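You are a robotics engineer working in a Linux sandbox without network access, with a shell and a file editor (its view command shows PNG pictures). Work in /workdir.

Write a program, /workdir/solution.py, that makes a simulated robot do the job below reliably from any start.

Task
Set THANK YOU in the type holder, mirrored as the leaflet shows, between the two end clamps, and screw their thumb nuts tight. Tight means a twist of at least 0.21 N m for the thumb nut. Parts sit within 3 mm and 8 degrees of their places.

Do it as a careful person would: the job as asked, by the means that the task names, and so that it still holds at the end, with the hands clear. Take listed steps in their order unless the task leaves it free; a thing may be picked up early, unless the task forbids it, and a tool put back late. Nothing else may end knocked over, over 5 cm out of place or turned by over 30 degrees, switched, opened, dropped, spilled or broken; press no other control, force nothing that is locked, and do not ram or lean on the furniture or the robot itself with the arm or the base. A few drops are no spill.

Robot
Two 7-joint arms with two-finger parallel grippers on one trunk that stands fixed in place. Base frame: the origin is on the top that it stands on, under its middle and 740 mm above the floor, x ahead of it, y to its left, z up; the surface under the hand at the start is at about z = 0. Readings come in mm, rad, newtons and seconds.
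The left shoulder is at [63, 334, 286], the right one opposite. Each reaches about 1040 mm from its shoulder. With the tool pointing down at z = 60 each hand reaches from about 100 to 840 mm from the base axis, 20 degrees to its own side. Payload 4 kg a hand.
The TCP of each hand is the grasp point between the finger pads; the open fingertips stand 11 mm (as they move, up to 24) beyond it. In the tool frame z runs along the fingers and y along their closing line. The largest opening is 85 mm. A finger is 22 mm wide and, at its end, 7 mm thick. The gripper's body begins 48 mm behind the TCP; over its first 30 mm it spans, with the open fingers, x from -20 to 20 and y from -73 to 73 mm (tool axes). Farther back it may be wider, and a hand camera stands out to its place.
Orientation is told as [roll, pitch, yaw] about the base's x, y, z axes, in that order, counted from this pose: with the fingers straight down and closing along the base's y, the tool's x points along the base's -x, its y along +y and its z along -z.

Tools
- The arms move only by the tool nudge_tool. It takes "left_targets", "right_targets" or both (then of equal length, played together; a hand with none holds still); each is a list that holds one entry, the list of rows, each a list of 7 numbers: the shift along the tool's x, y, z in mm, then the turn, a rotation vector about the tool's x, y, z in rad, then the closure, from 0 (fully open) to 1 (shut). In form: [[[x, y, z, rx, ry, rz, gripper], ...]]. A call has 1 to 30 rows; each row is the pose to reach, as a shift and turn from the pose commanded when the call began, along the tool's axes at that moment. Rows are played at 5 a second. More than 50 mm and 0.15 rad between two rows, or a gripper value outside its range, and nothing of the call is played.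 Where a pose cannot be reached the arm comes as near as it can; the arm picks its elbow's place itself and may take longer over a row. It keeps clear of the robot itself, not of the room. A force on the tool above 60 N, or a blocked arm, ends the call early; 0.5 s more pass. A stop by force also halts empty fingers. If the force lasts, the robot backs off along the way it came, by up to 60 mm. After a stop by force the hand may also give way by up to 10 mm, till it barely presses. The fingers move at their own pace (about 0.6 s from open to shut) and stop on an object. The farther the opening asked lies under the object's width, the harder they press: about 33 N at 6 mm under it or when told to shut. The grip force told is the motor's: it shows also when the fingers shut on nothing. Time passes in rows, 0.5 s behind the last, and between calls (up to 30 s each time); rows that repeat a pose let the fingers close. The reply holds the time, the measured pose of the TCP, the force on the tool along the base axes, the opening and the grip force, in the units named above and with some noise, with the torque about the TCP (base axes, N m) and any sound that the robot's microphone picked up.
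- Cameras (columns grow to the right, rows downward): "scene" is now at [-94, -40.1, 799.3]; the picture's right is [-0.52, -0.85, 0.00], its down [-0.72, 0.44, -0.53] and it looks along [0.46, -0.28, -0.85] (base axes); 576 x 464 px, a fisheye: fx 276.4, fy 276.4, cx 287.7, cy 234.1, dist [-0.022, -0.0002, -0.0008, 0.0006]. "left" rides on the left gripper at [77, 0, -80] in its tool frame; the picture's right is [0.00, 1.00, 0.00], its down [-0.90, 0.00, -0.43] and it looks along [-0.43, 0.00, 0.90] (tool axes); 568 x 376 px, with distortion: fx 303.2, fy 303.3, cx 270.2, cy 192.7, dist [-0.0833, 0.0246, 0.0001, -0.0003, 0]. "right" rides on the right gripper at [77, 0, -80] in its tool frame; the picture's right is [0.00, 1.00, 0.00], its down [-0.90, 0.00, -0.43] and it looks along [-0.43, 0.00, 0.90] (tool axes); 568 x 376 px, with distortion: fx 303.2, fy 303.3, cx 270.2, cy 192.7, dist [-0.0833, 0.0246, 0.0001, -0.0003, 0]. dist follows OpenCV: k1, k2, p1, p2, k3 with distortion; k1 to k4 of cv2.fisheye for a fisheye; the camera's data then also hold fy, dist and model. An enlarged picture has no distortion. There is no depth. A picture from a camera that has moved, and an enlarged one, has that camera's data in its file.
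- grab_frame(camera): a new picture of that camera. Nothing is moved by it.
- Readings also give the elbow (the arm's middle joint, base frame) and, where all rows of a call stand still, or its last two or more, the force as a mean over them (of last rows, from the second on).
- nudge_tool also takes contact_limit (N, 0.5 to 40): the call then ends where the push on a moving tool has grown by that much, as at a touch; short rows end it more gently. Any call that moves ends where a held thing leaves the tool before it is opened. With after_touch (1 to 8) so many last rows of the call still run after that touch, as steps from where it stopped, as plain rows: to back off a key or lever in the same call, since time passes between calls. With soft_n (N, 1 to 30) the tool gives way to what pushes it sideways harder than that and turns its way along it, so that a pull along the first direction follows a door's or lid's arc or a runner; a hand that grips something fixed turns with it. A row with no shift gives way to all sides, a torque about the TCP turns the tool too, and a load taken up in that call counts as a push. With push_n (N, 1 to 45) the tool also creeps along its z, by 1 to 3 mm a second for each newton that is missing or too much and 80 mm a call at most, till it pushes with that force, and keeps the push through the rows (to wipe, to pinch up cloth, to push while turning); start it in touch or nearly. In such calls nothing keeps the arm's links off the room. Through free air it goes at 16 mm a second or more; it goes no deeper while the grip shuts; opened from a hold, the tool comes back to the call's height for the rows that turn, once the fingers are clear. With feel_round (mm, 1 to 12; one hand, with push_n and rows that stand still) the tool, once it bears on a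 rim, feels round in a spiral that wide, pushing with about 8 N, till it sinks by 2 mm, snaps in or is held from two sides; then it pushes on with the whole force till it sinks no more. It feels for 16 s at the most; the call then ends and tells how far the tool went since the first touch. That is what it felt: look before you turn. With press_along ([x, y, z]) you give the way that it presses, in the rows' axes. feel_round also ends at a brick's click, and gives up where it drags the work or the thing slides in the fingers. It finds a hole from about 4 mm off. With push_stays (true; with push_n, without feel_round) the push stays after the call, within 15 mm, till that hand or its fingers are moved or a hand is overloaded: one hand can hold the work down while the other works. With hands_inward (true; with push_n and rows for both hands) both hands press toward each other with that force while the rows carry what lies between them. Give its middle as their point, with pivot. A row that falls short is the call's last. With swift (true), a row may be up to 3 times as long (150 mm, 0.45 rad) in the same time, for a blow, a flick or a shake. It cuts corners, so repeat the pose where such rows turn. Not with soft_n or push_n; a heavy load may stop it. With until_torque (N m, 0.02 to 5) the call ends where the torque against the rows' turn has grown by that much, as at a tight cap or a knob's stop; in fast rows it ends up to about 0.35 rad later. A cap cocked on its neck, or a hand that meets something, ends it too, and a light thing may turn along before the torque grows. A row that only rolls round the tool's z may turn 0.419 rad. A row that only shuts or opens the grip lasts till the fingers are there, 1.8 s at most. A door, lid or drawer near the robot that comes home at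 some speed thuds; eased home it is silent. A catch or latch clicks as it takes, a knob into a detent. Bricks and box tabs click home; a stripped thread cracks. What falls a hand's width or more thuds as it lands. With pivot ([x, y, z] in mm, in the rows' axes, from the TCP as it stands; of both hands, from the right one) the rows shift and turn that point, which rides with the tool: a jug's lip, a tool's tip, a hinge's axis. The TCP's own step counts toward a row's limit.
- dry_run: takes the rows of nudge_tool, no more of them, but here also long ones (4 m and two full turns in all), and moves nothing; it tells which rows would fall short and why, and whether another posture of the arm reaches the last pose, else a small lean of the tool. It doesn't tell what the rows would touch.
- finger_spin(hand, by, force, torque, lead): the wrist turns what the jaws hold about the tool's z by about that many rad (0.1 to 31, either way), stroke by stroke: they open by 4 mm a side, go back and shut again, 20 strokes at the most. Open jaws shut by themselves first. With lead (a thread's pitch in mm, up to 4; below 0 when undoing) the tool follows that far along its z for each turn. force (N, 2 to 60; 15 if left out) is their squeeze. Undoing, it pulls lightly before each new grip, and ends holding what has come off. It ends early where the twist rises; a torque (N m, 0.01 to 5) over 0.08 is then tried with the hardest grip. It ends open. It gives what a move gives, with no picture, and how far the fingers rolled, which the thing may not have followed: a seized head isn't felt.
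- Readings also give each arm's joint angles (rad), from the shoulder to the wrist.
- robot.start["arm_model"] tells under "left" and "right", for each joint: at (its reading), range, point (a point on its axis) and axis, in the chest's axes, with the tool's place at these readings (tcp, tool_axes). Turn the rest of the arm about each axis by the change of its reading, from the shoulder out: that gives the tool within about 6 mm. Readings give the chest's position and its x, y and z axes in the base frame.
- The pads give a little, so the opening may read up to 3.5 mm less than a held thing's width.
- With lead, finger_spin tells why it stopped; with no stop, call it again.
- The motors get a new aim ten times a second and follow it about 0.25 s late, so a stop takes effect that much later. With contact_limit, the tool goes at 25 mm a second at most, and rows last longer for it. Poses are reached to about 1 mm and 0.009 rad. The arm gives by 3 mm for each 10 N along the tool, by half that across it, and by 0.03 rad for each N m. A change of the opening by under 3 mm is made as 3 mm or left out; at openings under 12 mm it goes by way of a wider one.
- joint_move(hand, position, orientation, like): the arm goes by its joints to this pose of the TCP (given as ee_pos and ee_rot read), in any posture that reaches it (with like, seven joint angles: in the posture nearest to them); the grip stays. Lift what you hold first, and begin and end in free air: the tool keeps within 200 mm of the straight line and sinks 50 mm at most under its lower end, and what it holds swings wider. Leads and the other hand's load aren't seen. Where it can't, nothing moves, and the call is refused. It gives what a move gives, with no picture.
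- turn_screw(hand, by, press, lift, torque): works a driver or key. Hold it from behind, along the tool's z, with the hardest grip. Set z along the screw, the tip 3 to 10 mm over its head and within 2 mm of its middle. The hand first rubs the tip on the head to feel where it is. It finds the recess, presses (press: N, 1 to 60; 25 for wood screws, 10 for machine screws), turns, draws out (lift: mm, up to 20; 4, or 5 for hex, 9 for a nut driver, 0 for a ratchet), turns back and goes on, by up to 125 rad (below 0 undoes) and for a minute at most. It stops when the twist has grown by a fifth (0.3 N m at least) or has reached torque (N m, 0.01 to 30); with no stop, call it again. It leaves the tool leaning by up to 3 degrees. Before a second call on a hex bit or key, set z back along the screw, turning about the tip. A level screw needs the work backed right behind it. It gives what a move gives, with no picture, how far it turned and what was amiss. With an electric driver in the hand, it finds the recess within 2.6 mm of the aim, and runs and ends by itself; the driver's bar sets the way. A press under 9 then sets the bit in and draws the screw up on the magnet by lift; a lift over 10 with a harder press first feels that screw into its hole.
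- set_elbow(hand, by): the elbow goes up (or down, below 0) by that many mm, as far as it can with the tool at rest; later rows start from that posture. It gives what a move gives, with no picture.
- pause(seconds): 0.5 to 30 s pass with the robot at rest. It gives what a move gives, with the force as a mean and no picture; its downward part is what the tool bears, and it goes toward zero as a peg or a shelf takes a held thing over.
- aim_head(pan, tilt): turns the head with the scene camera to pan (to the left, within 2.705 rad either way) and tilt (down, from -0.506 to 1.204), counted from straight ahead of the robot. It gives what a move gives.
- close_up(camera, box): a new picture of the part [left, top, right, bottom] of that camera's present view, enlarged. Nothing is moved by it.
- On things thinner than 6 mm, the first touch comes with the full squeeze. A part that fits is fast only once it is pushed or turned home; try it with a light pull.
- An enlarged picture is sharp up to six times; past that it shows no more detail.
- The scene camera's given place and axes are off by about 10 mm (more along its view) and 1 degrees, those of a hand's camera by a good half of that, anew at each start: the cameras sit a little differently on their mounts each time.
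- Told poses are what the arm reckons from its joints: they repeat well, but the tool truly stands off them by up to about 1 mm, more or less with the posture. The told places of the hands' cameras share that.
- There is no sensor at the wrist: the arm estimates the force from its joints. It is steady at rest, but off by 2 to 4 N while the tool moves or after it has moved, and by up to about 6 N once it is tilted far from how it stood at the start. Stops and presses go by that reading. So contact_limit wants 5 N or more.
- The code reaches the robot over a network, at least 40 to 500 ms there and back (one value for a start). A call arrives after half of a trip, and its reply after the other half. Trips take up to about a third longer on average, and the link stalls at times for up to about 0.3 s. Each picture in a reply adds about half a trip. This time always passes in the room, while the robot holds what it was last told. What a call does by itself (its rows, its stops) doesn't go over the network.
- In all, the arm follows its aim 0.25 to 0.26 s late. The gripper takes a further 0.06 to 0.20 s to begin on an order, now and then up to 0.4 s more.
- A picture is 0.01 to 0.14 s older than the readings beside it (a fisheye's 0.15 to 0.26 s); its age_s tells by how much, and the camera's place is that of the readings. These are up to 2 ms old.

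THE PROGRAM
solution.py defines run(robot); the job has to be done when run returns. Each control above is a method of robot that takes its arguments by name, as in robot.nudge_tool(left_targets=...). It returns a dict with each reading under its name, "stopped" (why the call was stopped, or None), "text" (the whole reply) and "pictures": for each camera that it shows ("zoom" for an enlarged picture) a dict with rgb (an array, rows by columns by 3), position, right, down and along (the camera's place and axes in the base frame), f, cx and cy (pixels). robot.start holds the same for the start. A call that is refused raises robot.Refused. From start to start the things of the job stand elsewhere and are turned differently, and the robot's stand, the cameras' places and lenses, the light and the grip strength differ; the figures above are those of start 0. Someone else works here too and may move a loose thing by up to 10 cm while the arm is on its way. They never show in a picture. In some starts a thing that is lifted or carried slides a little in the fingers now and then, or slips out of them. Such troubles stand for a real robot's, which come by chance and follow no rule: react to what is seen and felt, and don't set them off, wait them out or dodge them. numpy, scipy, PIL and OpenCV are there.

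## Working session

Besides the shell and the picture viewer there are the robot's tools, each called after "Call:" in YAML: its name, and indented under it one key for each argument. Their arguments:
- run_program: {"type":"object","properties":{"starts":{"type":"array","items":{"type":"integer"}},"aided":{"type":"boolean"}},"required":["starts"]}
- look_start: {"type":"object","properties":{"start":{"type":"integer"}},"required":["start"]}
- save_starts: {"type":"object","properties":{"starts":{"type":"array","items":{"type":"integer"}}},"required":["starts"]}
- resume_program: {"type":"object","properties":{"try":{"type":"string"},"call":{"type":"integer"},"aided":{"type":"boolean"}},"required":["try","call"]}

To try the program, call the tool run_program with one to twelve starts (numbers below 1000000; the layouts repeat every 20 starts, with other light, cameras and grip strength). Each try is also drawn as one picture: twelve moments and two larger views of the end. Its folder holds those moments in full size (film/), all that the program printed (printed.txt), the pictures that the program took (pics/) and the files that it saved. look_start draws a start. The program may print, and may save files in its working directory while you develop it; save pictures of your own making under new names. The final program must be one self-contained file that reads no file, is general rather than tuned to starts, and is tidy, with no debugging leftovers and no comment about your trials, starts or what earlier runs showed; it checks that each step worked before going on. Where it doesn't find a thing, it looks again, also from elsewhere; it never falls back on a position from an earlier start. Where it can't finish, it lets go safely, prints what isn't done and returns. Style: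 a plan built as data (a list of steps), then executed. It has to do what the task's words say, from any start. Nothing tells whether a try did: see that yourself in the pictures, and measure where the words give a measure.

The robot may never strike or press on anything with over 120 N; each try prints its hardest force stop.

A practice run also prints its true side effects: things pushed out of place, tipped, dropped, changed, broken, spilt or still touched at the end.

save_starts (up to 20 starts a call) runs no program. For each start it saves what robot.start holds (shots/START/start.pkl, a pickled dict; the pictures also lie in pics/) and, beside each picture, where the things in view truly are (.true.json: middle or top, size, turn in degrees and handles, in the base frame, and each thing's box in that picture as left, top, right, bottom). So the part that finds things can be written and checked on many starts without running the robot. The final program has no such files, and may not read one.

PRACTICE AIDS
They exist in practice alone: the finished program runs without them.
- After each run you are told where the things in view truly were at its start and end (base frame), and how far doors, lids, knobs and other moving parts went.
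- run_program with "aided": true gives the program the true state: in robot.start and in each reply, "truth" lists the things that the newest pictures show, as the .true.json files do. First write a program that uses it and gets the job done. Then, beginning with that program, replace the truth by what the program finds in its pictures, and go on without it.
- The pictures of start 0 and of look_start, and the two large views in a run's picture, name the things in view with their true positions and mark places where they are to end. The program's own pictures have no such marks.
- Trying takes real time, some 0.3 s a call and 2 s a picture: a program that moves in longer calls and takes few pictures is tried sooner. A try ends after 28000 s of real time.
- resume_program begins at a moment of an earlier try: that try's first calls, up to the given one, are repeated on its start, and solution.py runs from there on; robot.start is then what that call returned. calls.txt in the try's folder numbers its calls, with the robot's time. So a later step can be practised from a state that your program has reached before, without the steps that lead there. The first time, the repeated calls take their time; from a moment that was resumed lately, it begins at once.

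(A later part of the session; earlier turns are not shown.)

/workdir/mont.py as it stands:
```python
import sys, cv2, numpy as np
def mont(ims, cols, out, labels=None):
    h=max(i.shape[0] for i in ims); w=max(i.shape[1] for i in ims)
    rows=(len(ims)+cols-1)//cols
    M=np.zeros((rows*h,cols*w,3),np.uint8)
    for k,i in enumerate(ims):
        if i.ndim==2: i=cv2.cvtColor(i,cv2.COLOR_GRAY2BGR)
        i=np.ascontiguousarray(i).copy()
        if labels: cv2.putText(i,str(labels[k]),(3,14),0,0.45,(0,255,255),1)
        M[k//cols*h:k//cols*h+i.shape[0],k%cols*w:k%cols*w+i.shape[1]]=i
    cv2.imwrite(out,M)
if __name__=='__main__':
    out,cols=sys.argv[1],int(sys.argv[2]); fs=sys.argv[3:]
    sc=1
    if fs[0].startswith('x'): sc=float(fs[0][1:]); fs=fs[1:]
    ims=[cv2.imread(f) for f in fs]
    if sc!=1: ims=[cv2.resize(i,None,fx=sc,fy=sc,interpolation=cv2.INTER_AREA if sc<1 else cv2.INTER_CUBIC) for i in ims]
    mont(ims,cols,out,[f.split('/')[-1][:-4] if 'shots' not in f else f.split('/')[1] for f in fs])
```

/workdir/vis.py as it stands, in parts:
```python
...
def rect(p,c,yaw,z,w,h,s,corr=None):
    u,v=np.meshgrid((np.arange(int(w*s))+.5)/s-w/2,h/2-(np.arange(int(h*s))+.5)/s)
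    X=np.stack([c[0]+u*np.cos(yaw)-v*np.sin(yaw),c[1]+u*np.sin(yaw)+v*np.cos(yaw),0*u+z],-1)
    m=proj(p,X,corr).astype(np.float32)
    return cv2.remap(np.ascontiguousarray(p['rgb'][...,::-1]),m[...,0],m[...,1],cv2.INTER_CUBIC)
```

Call:
run_program:
  starts: [1]

```text
start 1: the program ran to its end; ended at 285 s after 87 calls; force stops 0; side effects: none; picture: runs/012_start1/film.png
truly, at the start (base frame, mm): letter t block middle [558.0, -511.0, 14.0], turned -43.0 degrees; letter h block middle [414.0, 126.0, 14.0], turned 176.0 degrees; letter a block middle [231.0, -298.0, 14.0], turned 164.0 degrees; letter n block middle [403.0, 22.0, 14.0], turned 49.0 degrees; letter k block middle [170.0, -256.0, 14.0], turned 129.0 degrees; heart block middle [511.0, 297.0, 14.0], turned 58.0 degrees; letter y block middle [371.0, -354.0, 14.0], turned 92.0 degrees; letter o block middle [146.0, -52.0, 14.0], turned -169.0 degrees; letter u block middle [222.0, -238.0, 14.0], turned 91.0 degrees; heart block middle [238.0, 42.0, 14.0], turned 96.0 degrees; end clamp middle [296.0, 266.0, 5.0], turned 114.0 degrees; end clamp middle [286.0, -493.0, 5.0], turned -74.0 degrees; thumb nut middle [441.0, 216.0, 7.0], turned -88.0 degrees; thumb nut middle [400.0, -523.0, 7.0], turned -26.0 degrees; leaflet middle [560.0, -77.0, 133.0], turned -88.0 degrees
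truly, at the end (base frame, mm): letter t block middle [352.0, -198.0, 26.0], turned -89.0 degrees; letter h block middle [414.0, 126.0, 14.0], turned 176.0 degrees; letter a block middle [231.0, -298.0, 14.0], turned 164.0 degrees; letter n block middle [403.0, 22.0, 14.0], turned 49.0 degrees; letter k block middle [170.0, -256.0, 14.0], turned 129.0 degrees; heart block middle [511.0, 297.0, 14.0], turned 58.0 degrees; letter y block middle [273.0, -337.0, 14.0], turned 91.0 degrees; letter o block middle [146.0, -52.0, 14.0], turned -169.0 degrees; letter u block middle [222.0, -238.0, 14.0], turned 91.0 degrees; heart block middle [238.0, 42.0, 14.0], turned 96.0 degrees; end clamp middle [296.0, 266.0, 5.0], turned 114.0 degrees; end clamp middle [324.0, -240.0, 17.0], turned -91.0 degrees; thumb nut middle [441.0, 216.0, 7.0], turned -88.0 degrees; thumb nut middle [324.0, -250.0, 29.0], turned -104.0 degrees; leaflet middle [560.0, -77.0, 133.0], turned -88.0 degrees
85]
left_elbow: [297.9, 241.9, 622.0]
right_ee_pos: [323.5, -250.3, 51.8]
right_ee_rot: [0.0, -0.005, -0.702]
right_force: [0.1, -0.2, 1.2]
right_mean force: [0.15, -0.12, 1.25]
right_wrist_torque: [0.05, 0.03, 0.07]
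right_width: 42.6
right_gripper_force: 0.0
right_joint angles: [1.037, 0.658, 1.049, 2.424, -1.073, 0.642, -2.965]
right_elbow: [201.0, -108.8, 615.1]
chest position: [0.0, 0.0, 285.8]
chest axes: [[1.0, 0.0, 0.0], [0.0, 1.0, 0.0], [0.0, 0.0, 1.0]]
head pan, tilt: [-0.037, 0.836]
fingers rolled: 15.708
strokes: 6 101.93405270576477
t: 271.0
left_ee_pos: [541.1, 45.7, 345.5]
left_ee_rot: [0.0, 0.0, -0.001]
left_force: [-0.3, 0.0, 0.2]
left_mean force: [-0.28, -0.05, 0.16]
left_wrist_torque: [-0.05, -0.04, 0.04]
left_width: 85.1
left_gripper_force: 0.0
left_joint angles: [0.377, 0.651, -0.375, 0.85, 0.223, 1.672, 2.485]
left_elbow: [297.9, 241.9, 622.0]
right_ee_pos: [324.1, -250.6, 50.2]
right_ee_rot: [0.0, 0.002, 2.355]
right_force: [-0.1, -0.7, -1.4]
right_mean force: [0.01, -0.64, -1.45]
right_wrist_torque: [-0.04, -0.04, -0.05]
right_width: 42.6
right_gripper_force: 0.0
right_joint angles: [0.476, 0.468, 0.244, 2.403, -0.375, 0.3, -0.686]
right_elbow: [233.1, -246.9, 661.0]
chest position: [0.0, 0.0, 285.8]
chest axes: [[1.0, 0.0, 0.0], [0.0, 1.0, 0.0], [0.0, 0.0, 1.0]]
head pan, tilt: [-0.037, 0.836]
fingers rolled: 7.4
strokes: 5
stopped: the twist at the wrist rose to the torque asked for 78.04479837417603
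t: 282.8
left_ee_pos: [541.1, 45.7, 345.5]
left_ee_rot: [0.0, 0.0, -0.001]
left_force: [-0.2, 0.0, 0.2]
left_mean force: [-0.3, -0.06, 0.18]
left_wrist_torque: [-0.05, -0.04, 0.04]
left_width: 85.1
left_gripper_force: 0.1
left_joint angles: [0.377, 0.651, -0.375, 0.85, 0.223, 1.672, 2.485]
left_elbow: [297.9, 241.9, 622.0]
right_ee_pos: [324.0, -250.6, 50.0]
right_ee_rot: [0.002, 0.002, 2.346]
right_force: [1.5, 1.3, -1.1]
right_mean force: [1.43, 1.25, -1.1]
right_wrist_torque: [-0.2, 0.32, 0.06]
right_width: 42.6
right_gripper_force: 0.1
right_joint angles: [0.482, 0.469, 0.248, 2.403, -0.377, 0.302, -0.693]
right_elbow: [233.0, -246.1, 659.9]
chest position: [0.0, 0.0, 285.8]
chest axes: [[1.0, 0.0, 0.0], [0.0, 1.0, 0.0], [0.0, 0.0, 1.0]]
head pan, tilt: [-0.037, 0.836]
fingers rolled: 0.035
strokes: 2
stopped: the twist at the wrist rose to the torque asked for 21.28392791748047
go right [ 324.  -250.6  120. ] [2.000e-03 2.000e-03 2.346e+00] -> [324.5, -250.6, 120.1] [0.0, 0.002, 2.344] F [1.3, 1.6, -0.9] w 0.0 None [] t 284.5 1.7
```

```bash
cd /workdir && grep -v '^left_\|^chest\|^head\|elbow' runs/012_start1/printed.txt | cut -c1-220
```

```text
go right [ 400 -430  200] [0.   0.   1.85] -> [399.9, -429.7, 199.7] [0.002, -0.003, 1.853] F [1.4, 0.3, -0.7] w 85.1 None [] t 3.5 3.9
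go right [ 288.9 -503.1  110. ] [0.   0.   1.85] -> [289.9, -503.4, 109.8] [-0.002, 0.005, 1.847] F [0.1, 0.9, 0.3] w 45.2 None [] t 5.7 2.2
go right [ 288.9 -503.1   41. ] [0.   0.   1.85] -> [288.6, -502.5, 40.6] [0.002, -0.005, 1.846] F [1.2, 0.0, 1.8] w 45.2 None [] t 7.2 1.9
go right [ 288.9 -503.1   26. ] [0.   0.   1.85] -> [288.4, -503.5, 26.9] [0.002, 0.005, 1.857] F [0.5, -0.1, 1.2] w 45.2 None [] t 9.2 2.5
grip 1 25.8 24.0 [0.4, -0.2, 1.0] 11.4
go right [ 288.9 -503.1  100. ] [0.   0.   1.85] -> [289.1, -503.0, 99.5] [-0.003, -0.003, 1.847] F [0.7, -0.2, -1.7] w 25.8 None [] t 12.5 3.5
go right [ 324.2 -249.7  100. ] [0.    0.    1.569] -> [323.2, -249.7, 100.0] [-0.002, 0.002, 1.572] F [-0.7, -0.8, -1.0] w 25.8 None [] t 15.2 6.5
go right [ 324.2 -249.7   70. ] [0.    0.    1.569] -> [323.9, -249.8, 69.5] [0.0, 0.0, 1.572] F [0.2, 0.2, -1.4] w 25.8 None [] t 16.1 2.1
go right [ 324.2 -249.7   35. ] [0.    0.    1.569] -> [324.4, -249.7, 60.6] [0.0, 0.004, 1.566] F [0.7, -1.3, 3.6] w 25.8 stopped in row 5 (right hand): the force on the tool changed by as much as was asked; the command
t: 18.5
right_ee_pos: [324.4, -249.7, 60.6]
right_ee_rot: [0.0, 0.004, 1.566]
right_force: [0.7, -1.3, 3.6]
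right_wrist_torque: [0.08, 0.07, 0.09]
right_width: 25.8
right_gripper_force: 23.8
right_joint angles: [0.576, 0.442, 0.365, 2.395, -0.433, 0.361, -1.412]
right joints allow a turn about the tool's z of: [2.618, -6.283]
stopped in row 5 (right hand): the force on the tool changed by as much as was asked; the commanded pose now lies on the row's line, as far along as the tool got
grip 0.5294117647058824 40.7 0.2 [1.4, -0.2, 4.1] 20.1
go right [ 324.6 -249.2  100. ] [0.    0.    1.569] -> [324.0, -250.3, 100.2] [-0.002, 0.0, 1.564] F [-0.1, 0.9, -0.7] w 40.3 None [] t 20.9 1.1
go right [ 558 -511  110] [0.    0.    2.391] -> [560.0, -508.6, 109.6] [0.002, -0.007, 2.395] F [0.4, -0.3, -1.4] w 52.4 None [] t 24.4 3.2
go right [ 558 -511   52] [0.    0.    2.391] -> [558.0, -511.4, 52.0] [-0.004, -0.002, 2.394] F [-0.3, 0.0, 1.6] w 52.4 None [] t 25.8 1.5
go right [ 558 -511   37] [0.    0.    2.391] -> [558.4, -511.8, 36.8] [0.004, 0.005, 2.393] F [1.1, -1.1, -1.6] w 52.4 None [] t 28.1 2.1
grip 1 31.9 24.2 [1.1, -1.0, -1.6] 29.7
go right [ 558 -511  100] [0.    0.    2.391] -> [557.4, -510.9, 99.6] [0.0, -0.002, 2.384] F [3.0, -0.9, -1.0] w 31.9 None [] t 30.9 2.7
go right [ 352.7 -195.2  100. ] [0.    0.    1.569] -> [350.9, -196.1, 99.5] [0.0, 0.0, 1.571] F [1.9, -1.8, 0.9] w 31.9 None [] t 34.0 5.3
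go right [ 352.7 -195.2   81. ] [0.    0.    1.569] -> [353.5, -195.1, 80.6] [0.002, -0.002, 1.574] F [1.2, -0.6, 2.6] w 31.9 None [] t 34.9 2.0
go right [ 352.7 -195.2   46. ] [0.    0.    1.569] -> [353.7, -195.1, 56.9] [-0.005, 0.0, 1.565] F [0.3, -0.6, 0.8] w 31.9 stopped in row 11 (right hand): the force on the tool changed by as much as was asked; the comma
t: 38.4
right_ee_pos: [353.7, -195.1, 56.9]
right_ee_rot: [-0.005, 0.0, 1.565]
right_force: [0.3, -0.6, 0.8]
right_wrist_torque: [0.08, 0.1, -0.02]
right_width: 31.9
right_gripper_force: 24.0
right_joint angles: [0.723, 0.511, 0.391, 2.26, -0.45, 0.436, -1.543]
right joints allow a turn about the tool's z of: [2.269, -6.283]
stopped in row 11 (right hand): the force on the tool changed by as much as was asked; the commanded pose now lies on the row's line, as far along as the tool got
go right [ 352.7 -198.2   57.6] [0.    0.    1.569] -> [352.3, -197.8, 57.7] [0.003, 0.0, 1.572] F [1.4, 0.9, -0.3] w 31.9 None [] t 40.2 2.3
grip 0.5294117647058824 39.9 0.0 [1.4, 0.6, -0.2] 41.6
go right [ 352.6 -197.7  100. ] [0.    0.    1.569] -> [351.8, -197.9, 100.0] [-0.007, -0.002, 1.564] F [0.1, 1.7, -0.2] w 39.9 None [] t 42.7 1.1
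go right [ 371 -354  110] [0.    0.    1.606] -> [371.3, -354.3, 110.0] [0.003, 0.002, 1.604] F [-0.6, 1.9, -1.0] w 39.9 None [] t 44.7 2.3
go right [ 371 -354  110] [0.    0.    1.606] -> [371.2, -353.7, 110.1] [0.005, 0.003, 1.604] F [-0.9, 0.8, -1.4] w 52.1 None [] t 46.1 1.4
go right [ 371 -354   52] [0.    0.    1.606] -> [371.4, -353.9, 52.1] [-0.004, -0.004, 1.612] F [0.2, -0.9, 1.3] w 52.1 None [] t 47.6 1.4
go right [ 371 -354   37] [0.    0.    1.606] -> [370.4, -354.1, 37.0] [-0.003, 0.004, 1.606] F [-0.1, 1.3, -1.2] w 52.1 None [] t 49.1 2.1
grip 1 0.0 19.1 [0.3, 1.6, -2.6] 50.9
go right [ 371 -354  100] [0.    0.    1.606] -> [370.6, -354.2, 99.8] [0.002, 0.002, 1.604] F [2.0, -0.6, 0.0] w 0.0 None [] t 52.0 1.8
go right [ 371 -354  110] [0.  0.  3.1] -> [372.1, -353.8, 110.2] [-0.002, -0.005, 3.103] F [-0.5, -0.7, -0.7] w 0.0 None [] t 55.6 3.8
go right [ 352.8 -171.   100. ] [0.   0.   4.71] -> [353.2, -170.8, 100.1] [0.005, 0.003, -1.573] F [-0.4, -0.4, 1.1] w 0.0 None [] t 58.7 4.7
go right [ 352.8 -171.    81. ] [0.   0.   4.71] -> [352.3, -171.1, 80.3] [-0.007, -0.003, -1.576] F [1.2, 0.1, 2.3] w 0.0 None [] t 59.6 2.1
go right [ 352.8 -171.    46. ] [0.   0.   4.71] -> [353.0, -170.7, 46.5] [0.004, -0.003, -1.576] F [2.2, -2.8, 1.5] w 0.0 None [] t 63.3 3.7
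t: 63.3
right_ee_pos: [353.0, -170.7, 46.5]
right_ee_rot: [0.004, -0.003, -1.576]
right_force: [2.2, -2.8, 1.5]
right_wrist_torque: [0.46, 0.4, 0.07]
right_width: 0.0
right_gripper_force: 19.7
right_joint angles: [0.311, 0.557, -0.251, 2.213, 0.349, 0.408, 0.719]
right joints allow a turn about the tool's z of: [5.411, -3.142]
go right [ 352.8 -174.    47.2] [0.   0.   4.71] -> [353.0, -174.5, 47.8] [0.003, 0.005, -1.576] F [-0.4, 0.5, -0.3] w 0.0 None [] t 65.1 1.7
grip 0.5294117647058824 39.9 0.0 [1.0, 0.9, 0.7] 66.7
go right [ 352.9 -174.5  100. ] [0.   0.   4.71] -> [353.0, -174.5, 100.2] [-0.004, -0.003, -1.575] F [-0.4, 1.4, -1.1] w 39.9 None [] t 68.0 1.5
go right [ 400 -523  110] [0.  0.  2.6] -> [399.4, -522.7, 108.5] [-0.003, -0.002, 2.594] F [0.4, 1.7, 0.0] w 39.9 None [] t 72.2 4.3
go right [ 400 -523  110] [0.  0.  2.6] -> [401.0, -522.8, 110.2] [-0.004, 0.0, 2.606] F [0.4, 0.1, -0.9] w 47.9 None [] t 73.6 2.8
go right [ 400 -523   42] [0.  0.  2.6] -> [399.3, -523.2, 41.6] [0.007, 0.0, 2.597] F [0.7, 0.0, -0.6] w 47.9 None [] t 75.0 1.7
go right [ 400 -523   27] [0.  0.  2.6] -> [400.1, -522.7, 27.3] [-0.002, 0.001, 2.606] F [3.1, -0.7, 1.0] w 47.9 None [] t 76.3 1.5
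grip 1 28.5 23.5 [1.6, 0.2, 1.4] 78.4
go right [ 400 -523  100] [0.  0.  2.6] -> [399.9, -523.2, 100.4] [0.0, 0.0, 2.595] F [0.8, -0.3, -1.7] w 28.5 None [] t 79.7 3.6
go right [ 324.2 -249.7  100. ] [0.    0.    1.569] -> [323.4, -250.1, 100.3] [0.0, 0.0, 1.575] F [4.2, -1.1, -0.3] w 28.5 None [] t 82.7 4.3
go right [ 324.2 -249.7   70. ] [0.    0.    1.569] -> [324.0, -249.7, 69.5] [0.0, -0.004, 1.567] F [1.1, -0.3, -1.1] w 28.5 None [] t 83.6 1.7
go right [ 324.2 -249.7   40. ] [0.    0.    1.569] -> [324.0, -250.1, 56.7] [0.0, -0.004, 1.567] F [1.4, 0.0, 1.3] w 28.1 stopped in row 8 (right hand): the force on the tool changed by as much as was asked; the command
t: 86.7
right_ee_pos: [324.0, -250.1, 56.7]
right_ee_rot: [0.0, -0.004, 1.567]
right_force: [1.4, 0.0, 1.3]
right_wrist_torque: [-0.01, 0.04, 0.02]
right_width: 28.1
right_gripper_force: 23.8
right_joint angles: [0.805, 0.508, 0.689, 2.41, -0.798, 0.45, -1.011]
right joints allow a turn about the tool's z of: [2.618, -6.283]
stopped in row 8 (right hand): the force on the tool changed by as much as was asked; the commanded pose now lies on the row's line, as far along as the tool got
t: 148.3
right_ee_pos: [323.0, -250.3, 54.2]
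right_ee_rot: [0.009, -0.003, -0.7]
right_force: [2.0, 1.5, 1.1]
right_mean force: [2.0, 1.5, 1.2]
right_wrist_torque: [-0.22, 0.3, 0.06]
right_width: 42.6
right_gripper_force: 0.0
right_joint angles: [1.049, 0.661, 1.079, 2.429, -1.086, 0.663, -2.941]
fingers rolled: 14.835
strokes: 6 99.47075581550598
t: 220.5
right_ee_pos: [323.5, -250.3, 51.8]
right_ee_rot: [0.0, -0.005, -0.702]
right_force: [0.1, -0.2, 1.2]
right_mean force: [0.15, -0.12, 1.25]
right_wrist_torque: [0.05, 0.03, 0.07]
right_width: 42.6
right_gripper_force: 0.0
right_joint angles: [1.037, 0.658, 1.049, 2.424, -1.073, 0.642, -2.965]
fingers rolled: 15.708
strokes: 6 101.93405270576477
t: 271.0
right_ee_pos: [324.1, -250.6, 50.2]
right_ee_rot: [0.0, 0.002, 2.355]
right_force: [-0.1, -0.7, -1.4]
right_mean force: [0.01, -0.64, -1.45]
right_wrist_torque: [-0.04, -0.04, -0.05]
right_width: 42.6
right_gripper_force: 0.0
right_joint angles: [0.476, 0.468, 0.244, 2.403, -0.375, 0.3, -0.686]
fingers rolled: 7.4
strokes: 5
stopped: the twist at the wrist rose to the torque asked for 78.04479837417603
t: 282.8
right_ee_pos: [324.0, -250.6, 50.0]
right_ee_rot: [0.002, 0.002, 2.346]
right_force: [1.5, 1.3, -1.1]
right_mean force: [1.43, 1.25, -1.1]
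right_wrist_torque: [-0.2, 0.32, 0.06]
right_width: 42.6
right_gripper_force: 0.1
right_joint angles: [0.482, 0.469, 0.248, 2.403, -0.377, 0.302, -0.693]
fingers rolled: 0.035
strokes: 2
stopped: the twist at the wrist rose to the torque asked for 21.28392791748047
go right [ 324.  -250.6  120. ] [2.000e-03 2.000e-03 2.346e+00] -> [324.5, -250.6, 120.1] [0.0, 0.002, 2.344] F [1.3, 1.6, -0.9] w 0.0 None [] t 284.5 1.7
```

View /workdir/runs/012_start1/film.png

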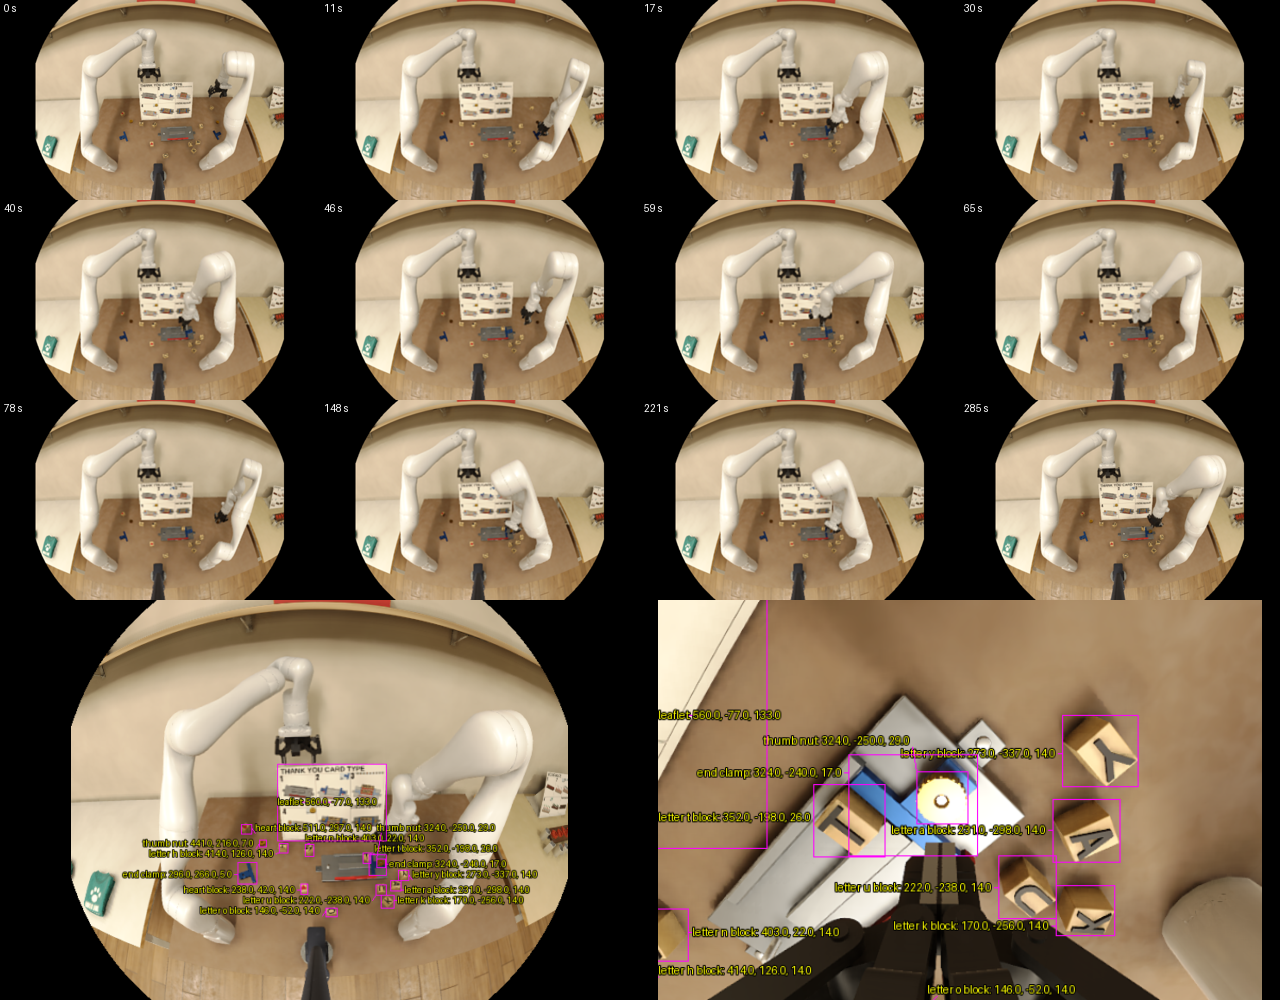

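```bash
cd /workdir
python3 - <<'E'
from vis import *
L=pickle.load(open('runs/012_start1/log7.pkl','rb'))
print([(i,l['tag']) for i,l in enumerate(L)])
sel=[0,1,2,3,4,5,6,7,8,10,11,13]
mont([cv2.resize(L[i]['pic']['rgb'][...,::-1],(511,339)) for i in sel],3,'tmp/a.png',[L[i]['tag'] for i in sel])
sel=[14,15,16,26,27,28,29,30,31,32,33,35]
mont([cv2.resize(L[i]['pic']['rgb'][...,::-1],(511,339)) for i in sel],3,'tmp/b.png',[L[i]['tag'] for i in sel])
E
```

```text
[(0, 'clamp pre'), (1, 'clamp low'), (2, 'clamp held'), (3, 'clamp held'), (4, 'clamp hover'), (5, 'clamp hover'), (6, 'clamp down'), (7, 'clamp after'), (8, 't pre'), (9, 't low'), (10, 't held'), (11, 't held'), (12, 't hover'), (13, 't hover'), (14, 't down'), (15, 't slid'), (16, 't after'), (17, 'y pre'), (18, 'y low'), (19, 'y held'), (20, 'y held'), (21, 'y hover'), (22, 'y hover'), (23, 'y down'), (24, 'y slid'), (25, 'y after'), (26, 'nut pre'), (27, 'nut low'), (28, 'nut held'), (29, 'nut held'), (30, 'nut hover'), (31, 'nut hover'), (32, 'nut down'), (33, 'spun'), (34, 'spun'), (35, 'spun'), (36, 'spun'), (37, 'end')]
```

View /workdir/tmp/a.png

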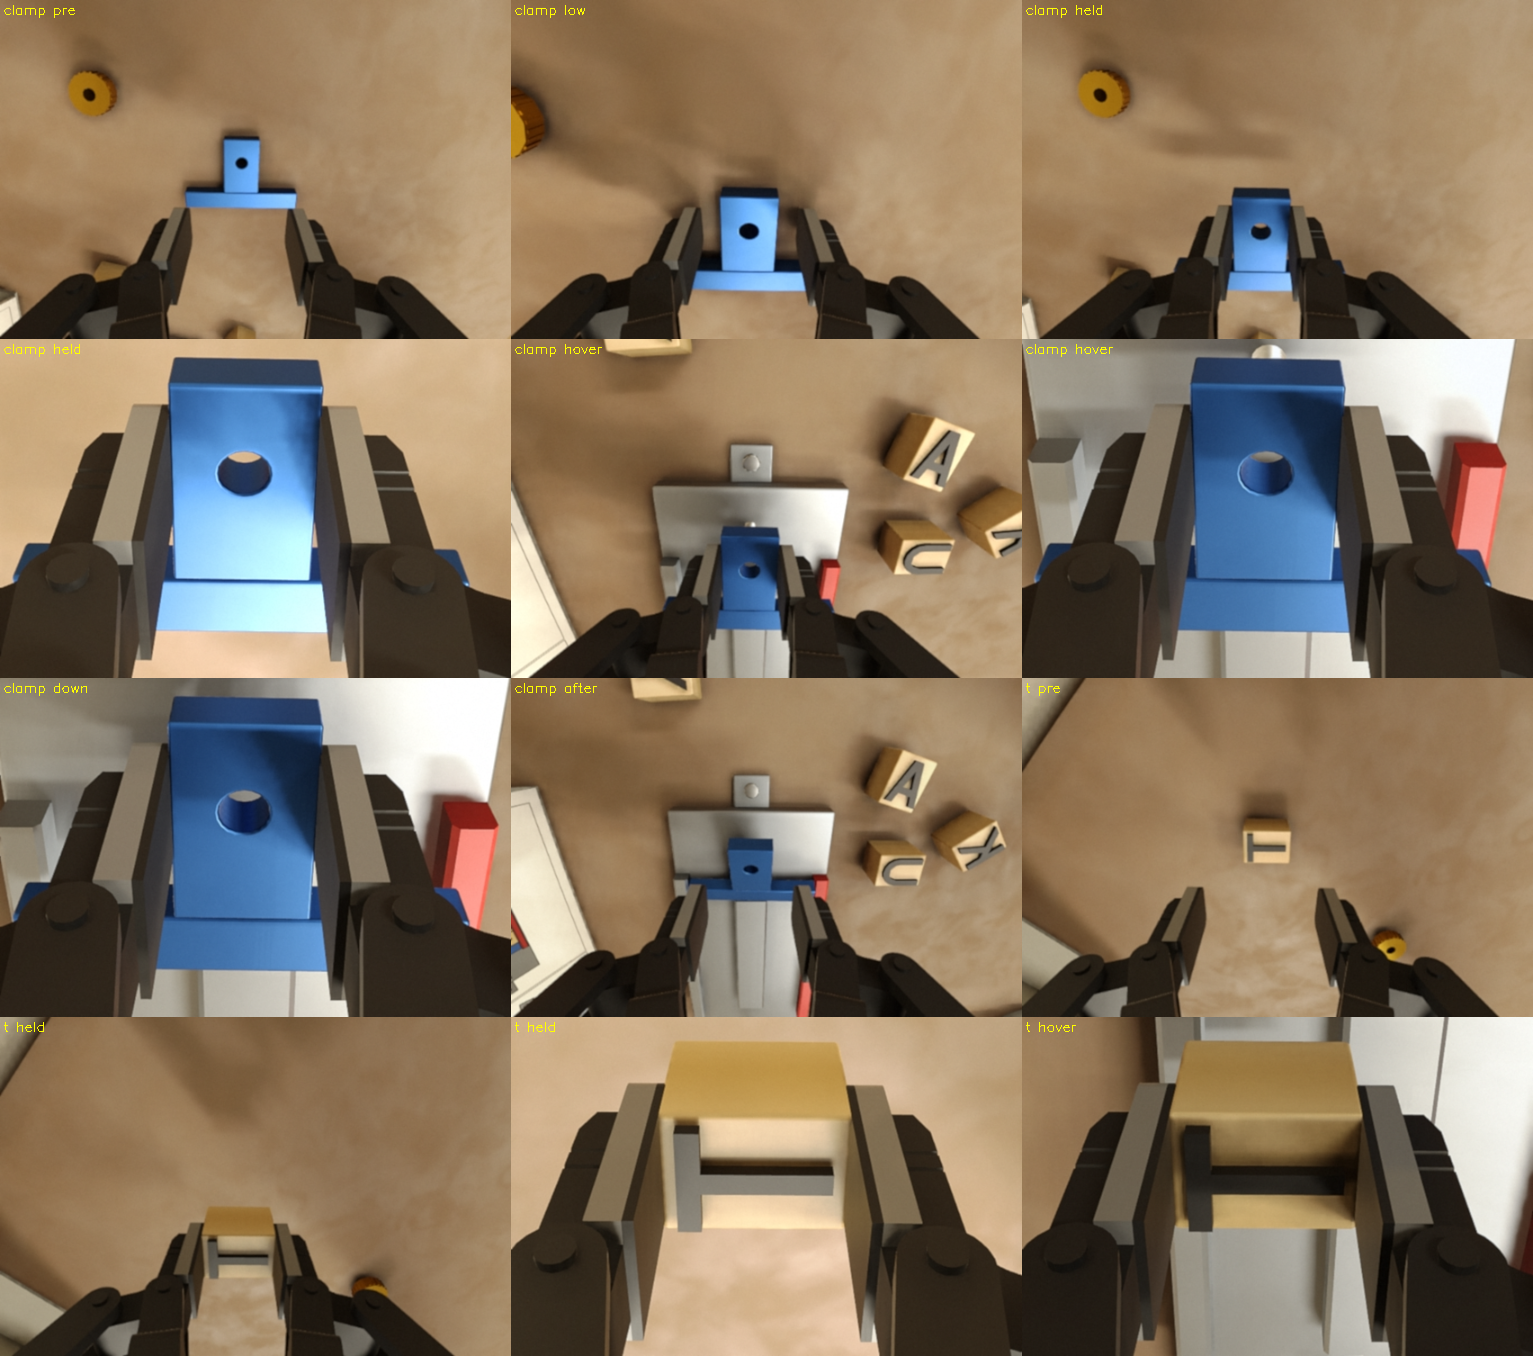

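View /workdir/tmp/b.png

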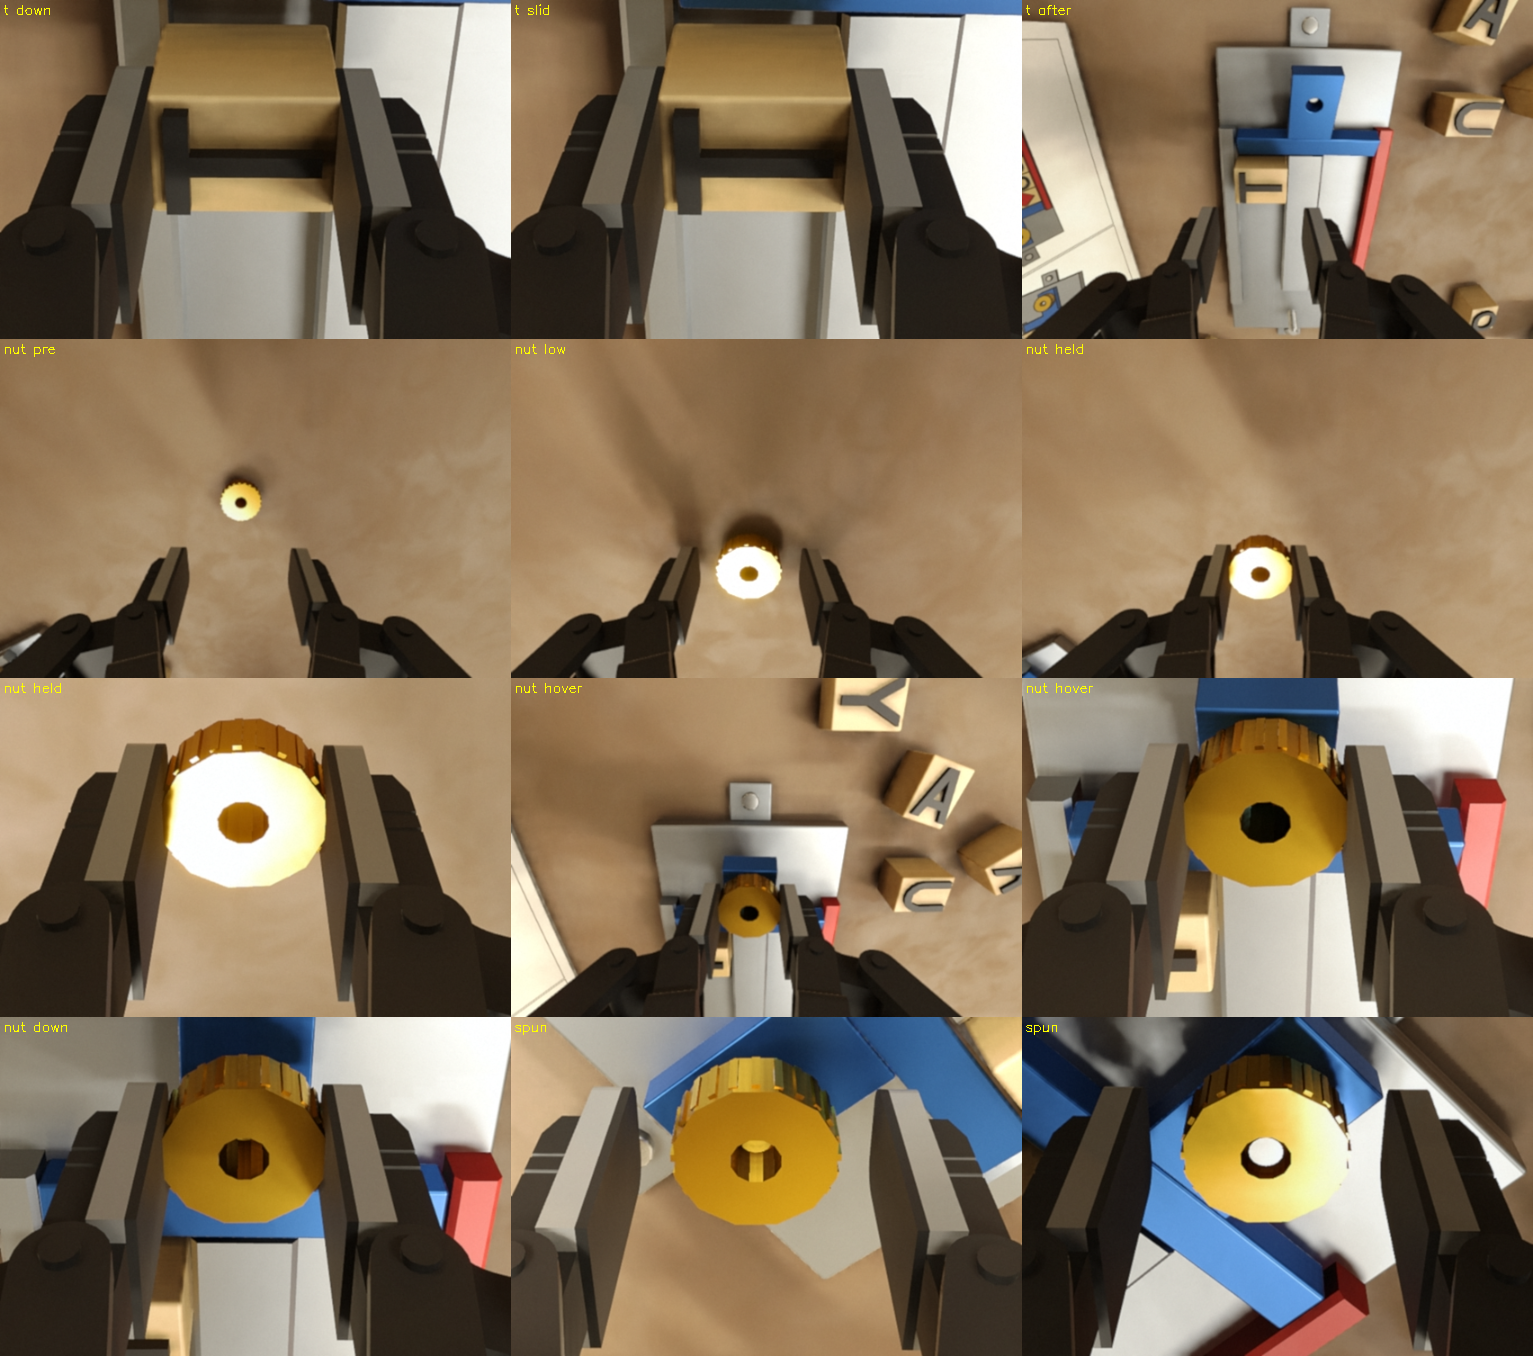

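```bash
cd /workdir && cat > tmp/lay2.py <<'E'
import sys,json; sys.path.insert(0,'/workdir')
from vis import *
H=pickle.load(open('tmp/holders.pkl','rb')); ims=[];lab=[]
for s,(c,yaw) in H.items():
    d=pickle.load(open(f'shots/{s}/start.pkl','rb')); p=d['pictures']['scene']
    ims.append(rect(p,c,yaw,0,1700,1150,0.22)); lab.append(s)
    print(s,c.round(),round(np.degrees(yaw)),p['position'],d['head pan, tilt'],d['left_ee_pos'],d['right_ee_pos'],d['left_ee_rot'][2],d['right_ee_rot'][2],d['left_joint angles'][6],d['right_joint angles'][6],d['chest position'])
mont(ims,4,'tmp/a.png',lab)
print(d['arm_model']['right'])
E
python3 tmp/lay2.py
```

```text
0 [ 349. -187.] -47 [-94.  -40.1 799.3] [-0.546, 1.009] [377.1, -4.1, 270.2] [466.2, -524.1, 284.8] 0.0 0.0 2.253 -2.466 [0.0, -0.1, 285.8]
1 [ 323. -147.] -90 [-71.1  -3.2 813.5] [-0.037, 0.836] [541.1, 45.6, 345.3] [474.3, -430.4, 255.6] -0.001 0.0 2.485 -2.595 [0.0, 0.0, 285.8]
2 [ 324. -142.] -90 [-99.3  -8.9 785.9] [-0.145, 1.201] [536.1, 87.5, 310.6] [427.6, -336.7, 294.4] -0.002 -0.004 2.464 2.351 [-0.3, -0.1, 285.8]
3 [334. 267.] -90 [-100.    13.2  785.9] [0.216, 1.201] [496.9, 544.4, 258.0] [375.2, 28.0, 353.5] 0.0 -0.001 -2.428 2.297 [-0.0, 0.0, 285.9]
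4 [ 386. -231.] -46 [-98.9   6.5 785.9] [0.106, 1.201] [542.5, -32.5, 292.7] [395.2, -436.8, 335.5] 0.0 -0.002 2.501 -2.679 [-0.1, 0.1, 285.7]
5 [345. 152.] -135 [-88.2  13.4 795.1] [0.185, 1.063] [393.9, 375.3, 318.9] [376.4, -4.9, 332.3] 0.002 -0.004 2.503 2.337 [-0.1, -0.1, 285.7]
6 [ 337. -155.] -45 [-90.4 -50.6 809.5] [-0.628, 0.881] [537.1, 86.5, 270.5] [479.5, -369.7, 335.6] 0.002 0.0 2.459 -2.615 [0.1, 0.1, 285.8]
7 [418. 227.] -135 [-87.6   8.2 795. ] [0.113, 1.065] [416.5, 453.7, 330.7] [370.0, 66.8, 227.4] 0.002 0.0 -2.651 2.222 [0.0, 0.0, 285.7]
8 [244. -82.] -45 [-88.7 -27.  798.2] [-0.361, 1.021] [540.5, 57.5, 340.4] [513.4, -397.1, 250.6] 0.0 0.0 2.496 -2.477 [-0.0, -0.2, 285.7]
9 [ 345. -232.] -45 [-84.5 -43.7 811.1] [-0.524, 0.864] [372.8, 53.5, 316.4] [363.5, -281.8, 354.3] 0.0 0.002 2.375 2.313 [0.2, 0.0, 285.9]
10 [ 405. -237.] -44 [-72.8 -36.  822.2] [-0.391, 0.742] [543.3, 18.1, 282.5] [492.2, -569.3, 264.6] 0.0 0.0 2.452 -2.367 [0.2, -0.0, 285.7]
11 [ 319. -241.] -91 [-74.1 -10.  810. ] [-0.115, 0.876] [374.1, -42.9, 276.6] [433.0, -615.6, 247.7] -0.002 0.0 2.313 -2.372 [-0.1, -0.1, 285.8]
12 [438. 233.] -135 [-98.7  -2.4 785.9] [-0.038, 1.201] [416.5, 626.7, 324.6] [371.0, 62.0, 227.0] 0.0 0.0 -2.306 2.232 [0.1, 0.0, 286.0]
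13 [ 401. -241.] -45 [-94.9  -5.2 788.7] [-0.08, 1.155] [543.4, -11.0, 307.4] [380.4, -486.0, 308.5] 0.002 0.002 2.525 -2.611 [0.0, -0.2, 285.8]
14 [ 406. -236.] -45 [-76.7 -45.6 823.3] [-0.501, 0.731] [375.7, 20.9, 268.6] [502.3, -546.1, 302.6] 0.0 0.0 2.33 -2.414 [-0.1, -0.1, 285.8]
16 [ 199. -109.] -44 [-99.9 -12.5 786. ] [-0.206, 1.201] [447.3, 107.5, 285.4] [470.7, -272.2, 332.5] 0.0 -0.002 2.41 2.499 [-0.1, 0.0, 285.9]
17 [ 334. -136.] -44 [-99.  -40.1 795.2] [-0.581, 1.063] [452.1, -83.2, 349.2] [452.5, -600.7, 289.4] 0.0 0.0 2.351 -2.374 [-0.0, -0.1, 285.8]
18 [ 346. -174.] -44 [-114.6  -41.3  786. ] [-0.738, 1.201] [543.4, 1.0, 298.2] [424.8, -620.9, 264.1] 0.0 -0.002 2.435 -2.367 [0.3, 0.0, 285.8]
19 [ 286. -238.] -92 [-103.1  -22.8  785.9] [-0.382, 1.201] [375.3, -22.0, 338.2] [466.0, -587.1, 276.6] 0.0 -0.002 2.297 -2.396 [-0.0, -0.2, 285.8]
{'at': [-0.26738, 0.45134, 0.47072, 1.41127, -0.2063, 1.32767, -2.39651], 'range': [[-3.05433, 3.05433], [-2.19911, 2.19911], [-3.05433, 3.05433], [0.03491, 2.53073], [-3.05433, 3.05433], [-2.04204, 2.04204], [-3.05433, 3.05433]], 'point': [[60.0, -330.0, -128.3], [58.6, -335.2, 0.0], [145.4, -365.6, 189.4], [237.9, -385.0, 377.4], [390.4, -517.6, 325.9], [465.9, -587.4, 300.4], [466.1, -587.1, 133.0]], 'axis': [[0.0, 0.0, 1.0], [0.2642, 0.9645, 0.0], [-0.4206, 0.1152, -0.8999], [0.629, 0.7518, -0.1978], [-0.7122, 0.6593, 0.2409], [0.6795, 0.7337, 0.0011], [-0.0006, -0.0009, 1.0]], 'slides': [False, False, False, False, False, False, False], 'tcp': [466.2, -587.0, -9.1], 'tool_axes': [[-1.0, 0.002, -0.0006], [0.002, 1.0, 0.0009], [0.0006, 0.0009, -1.0]]}
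```

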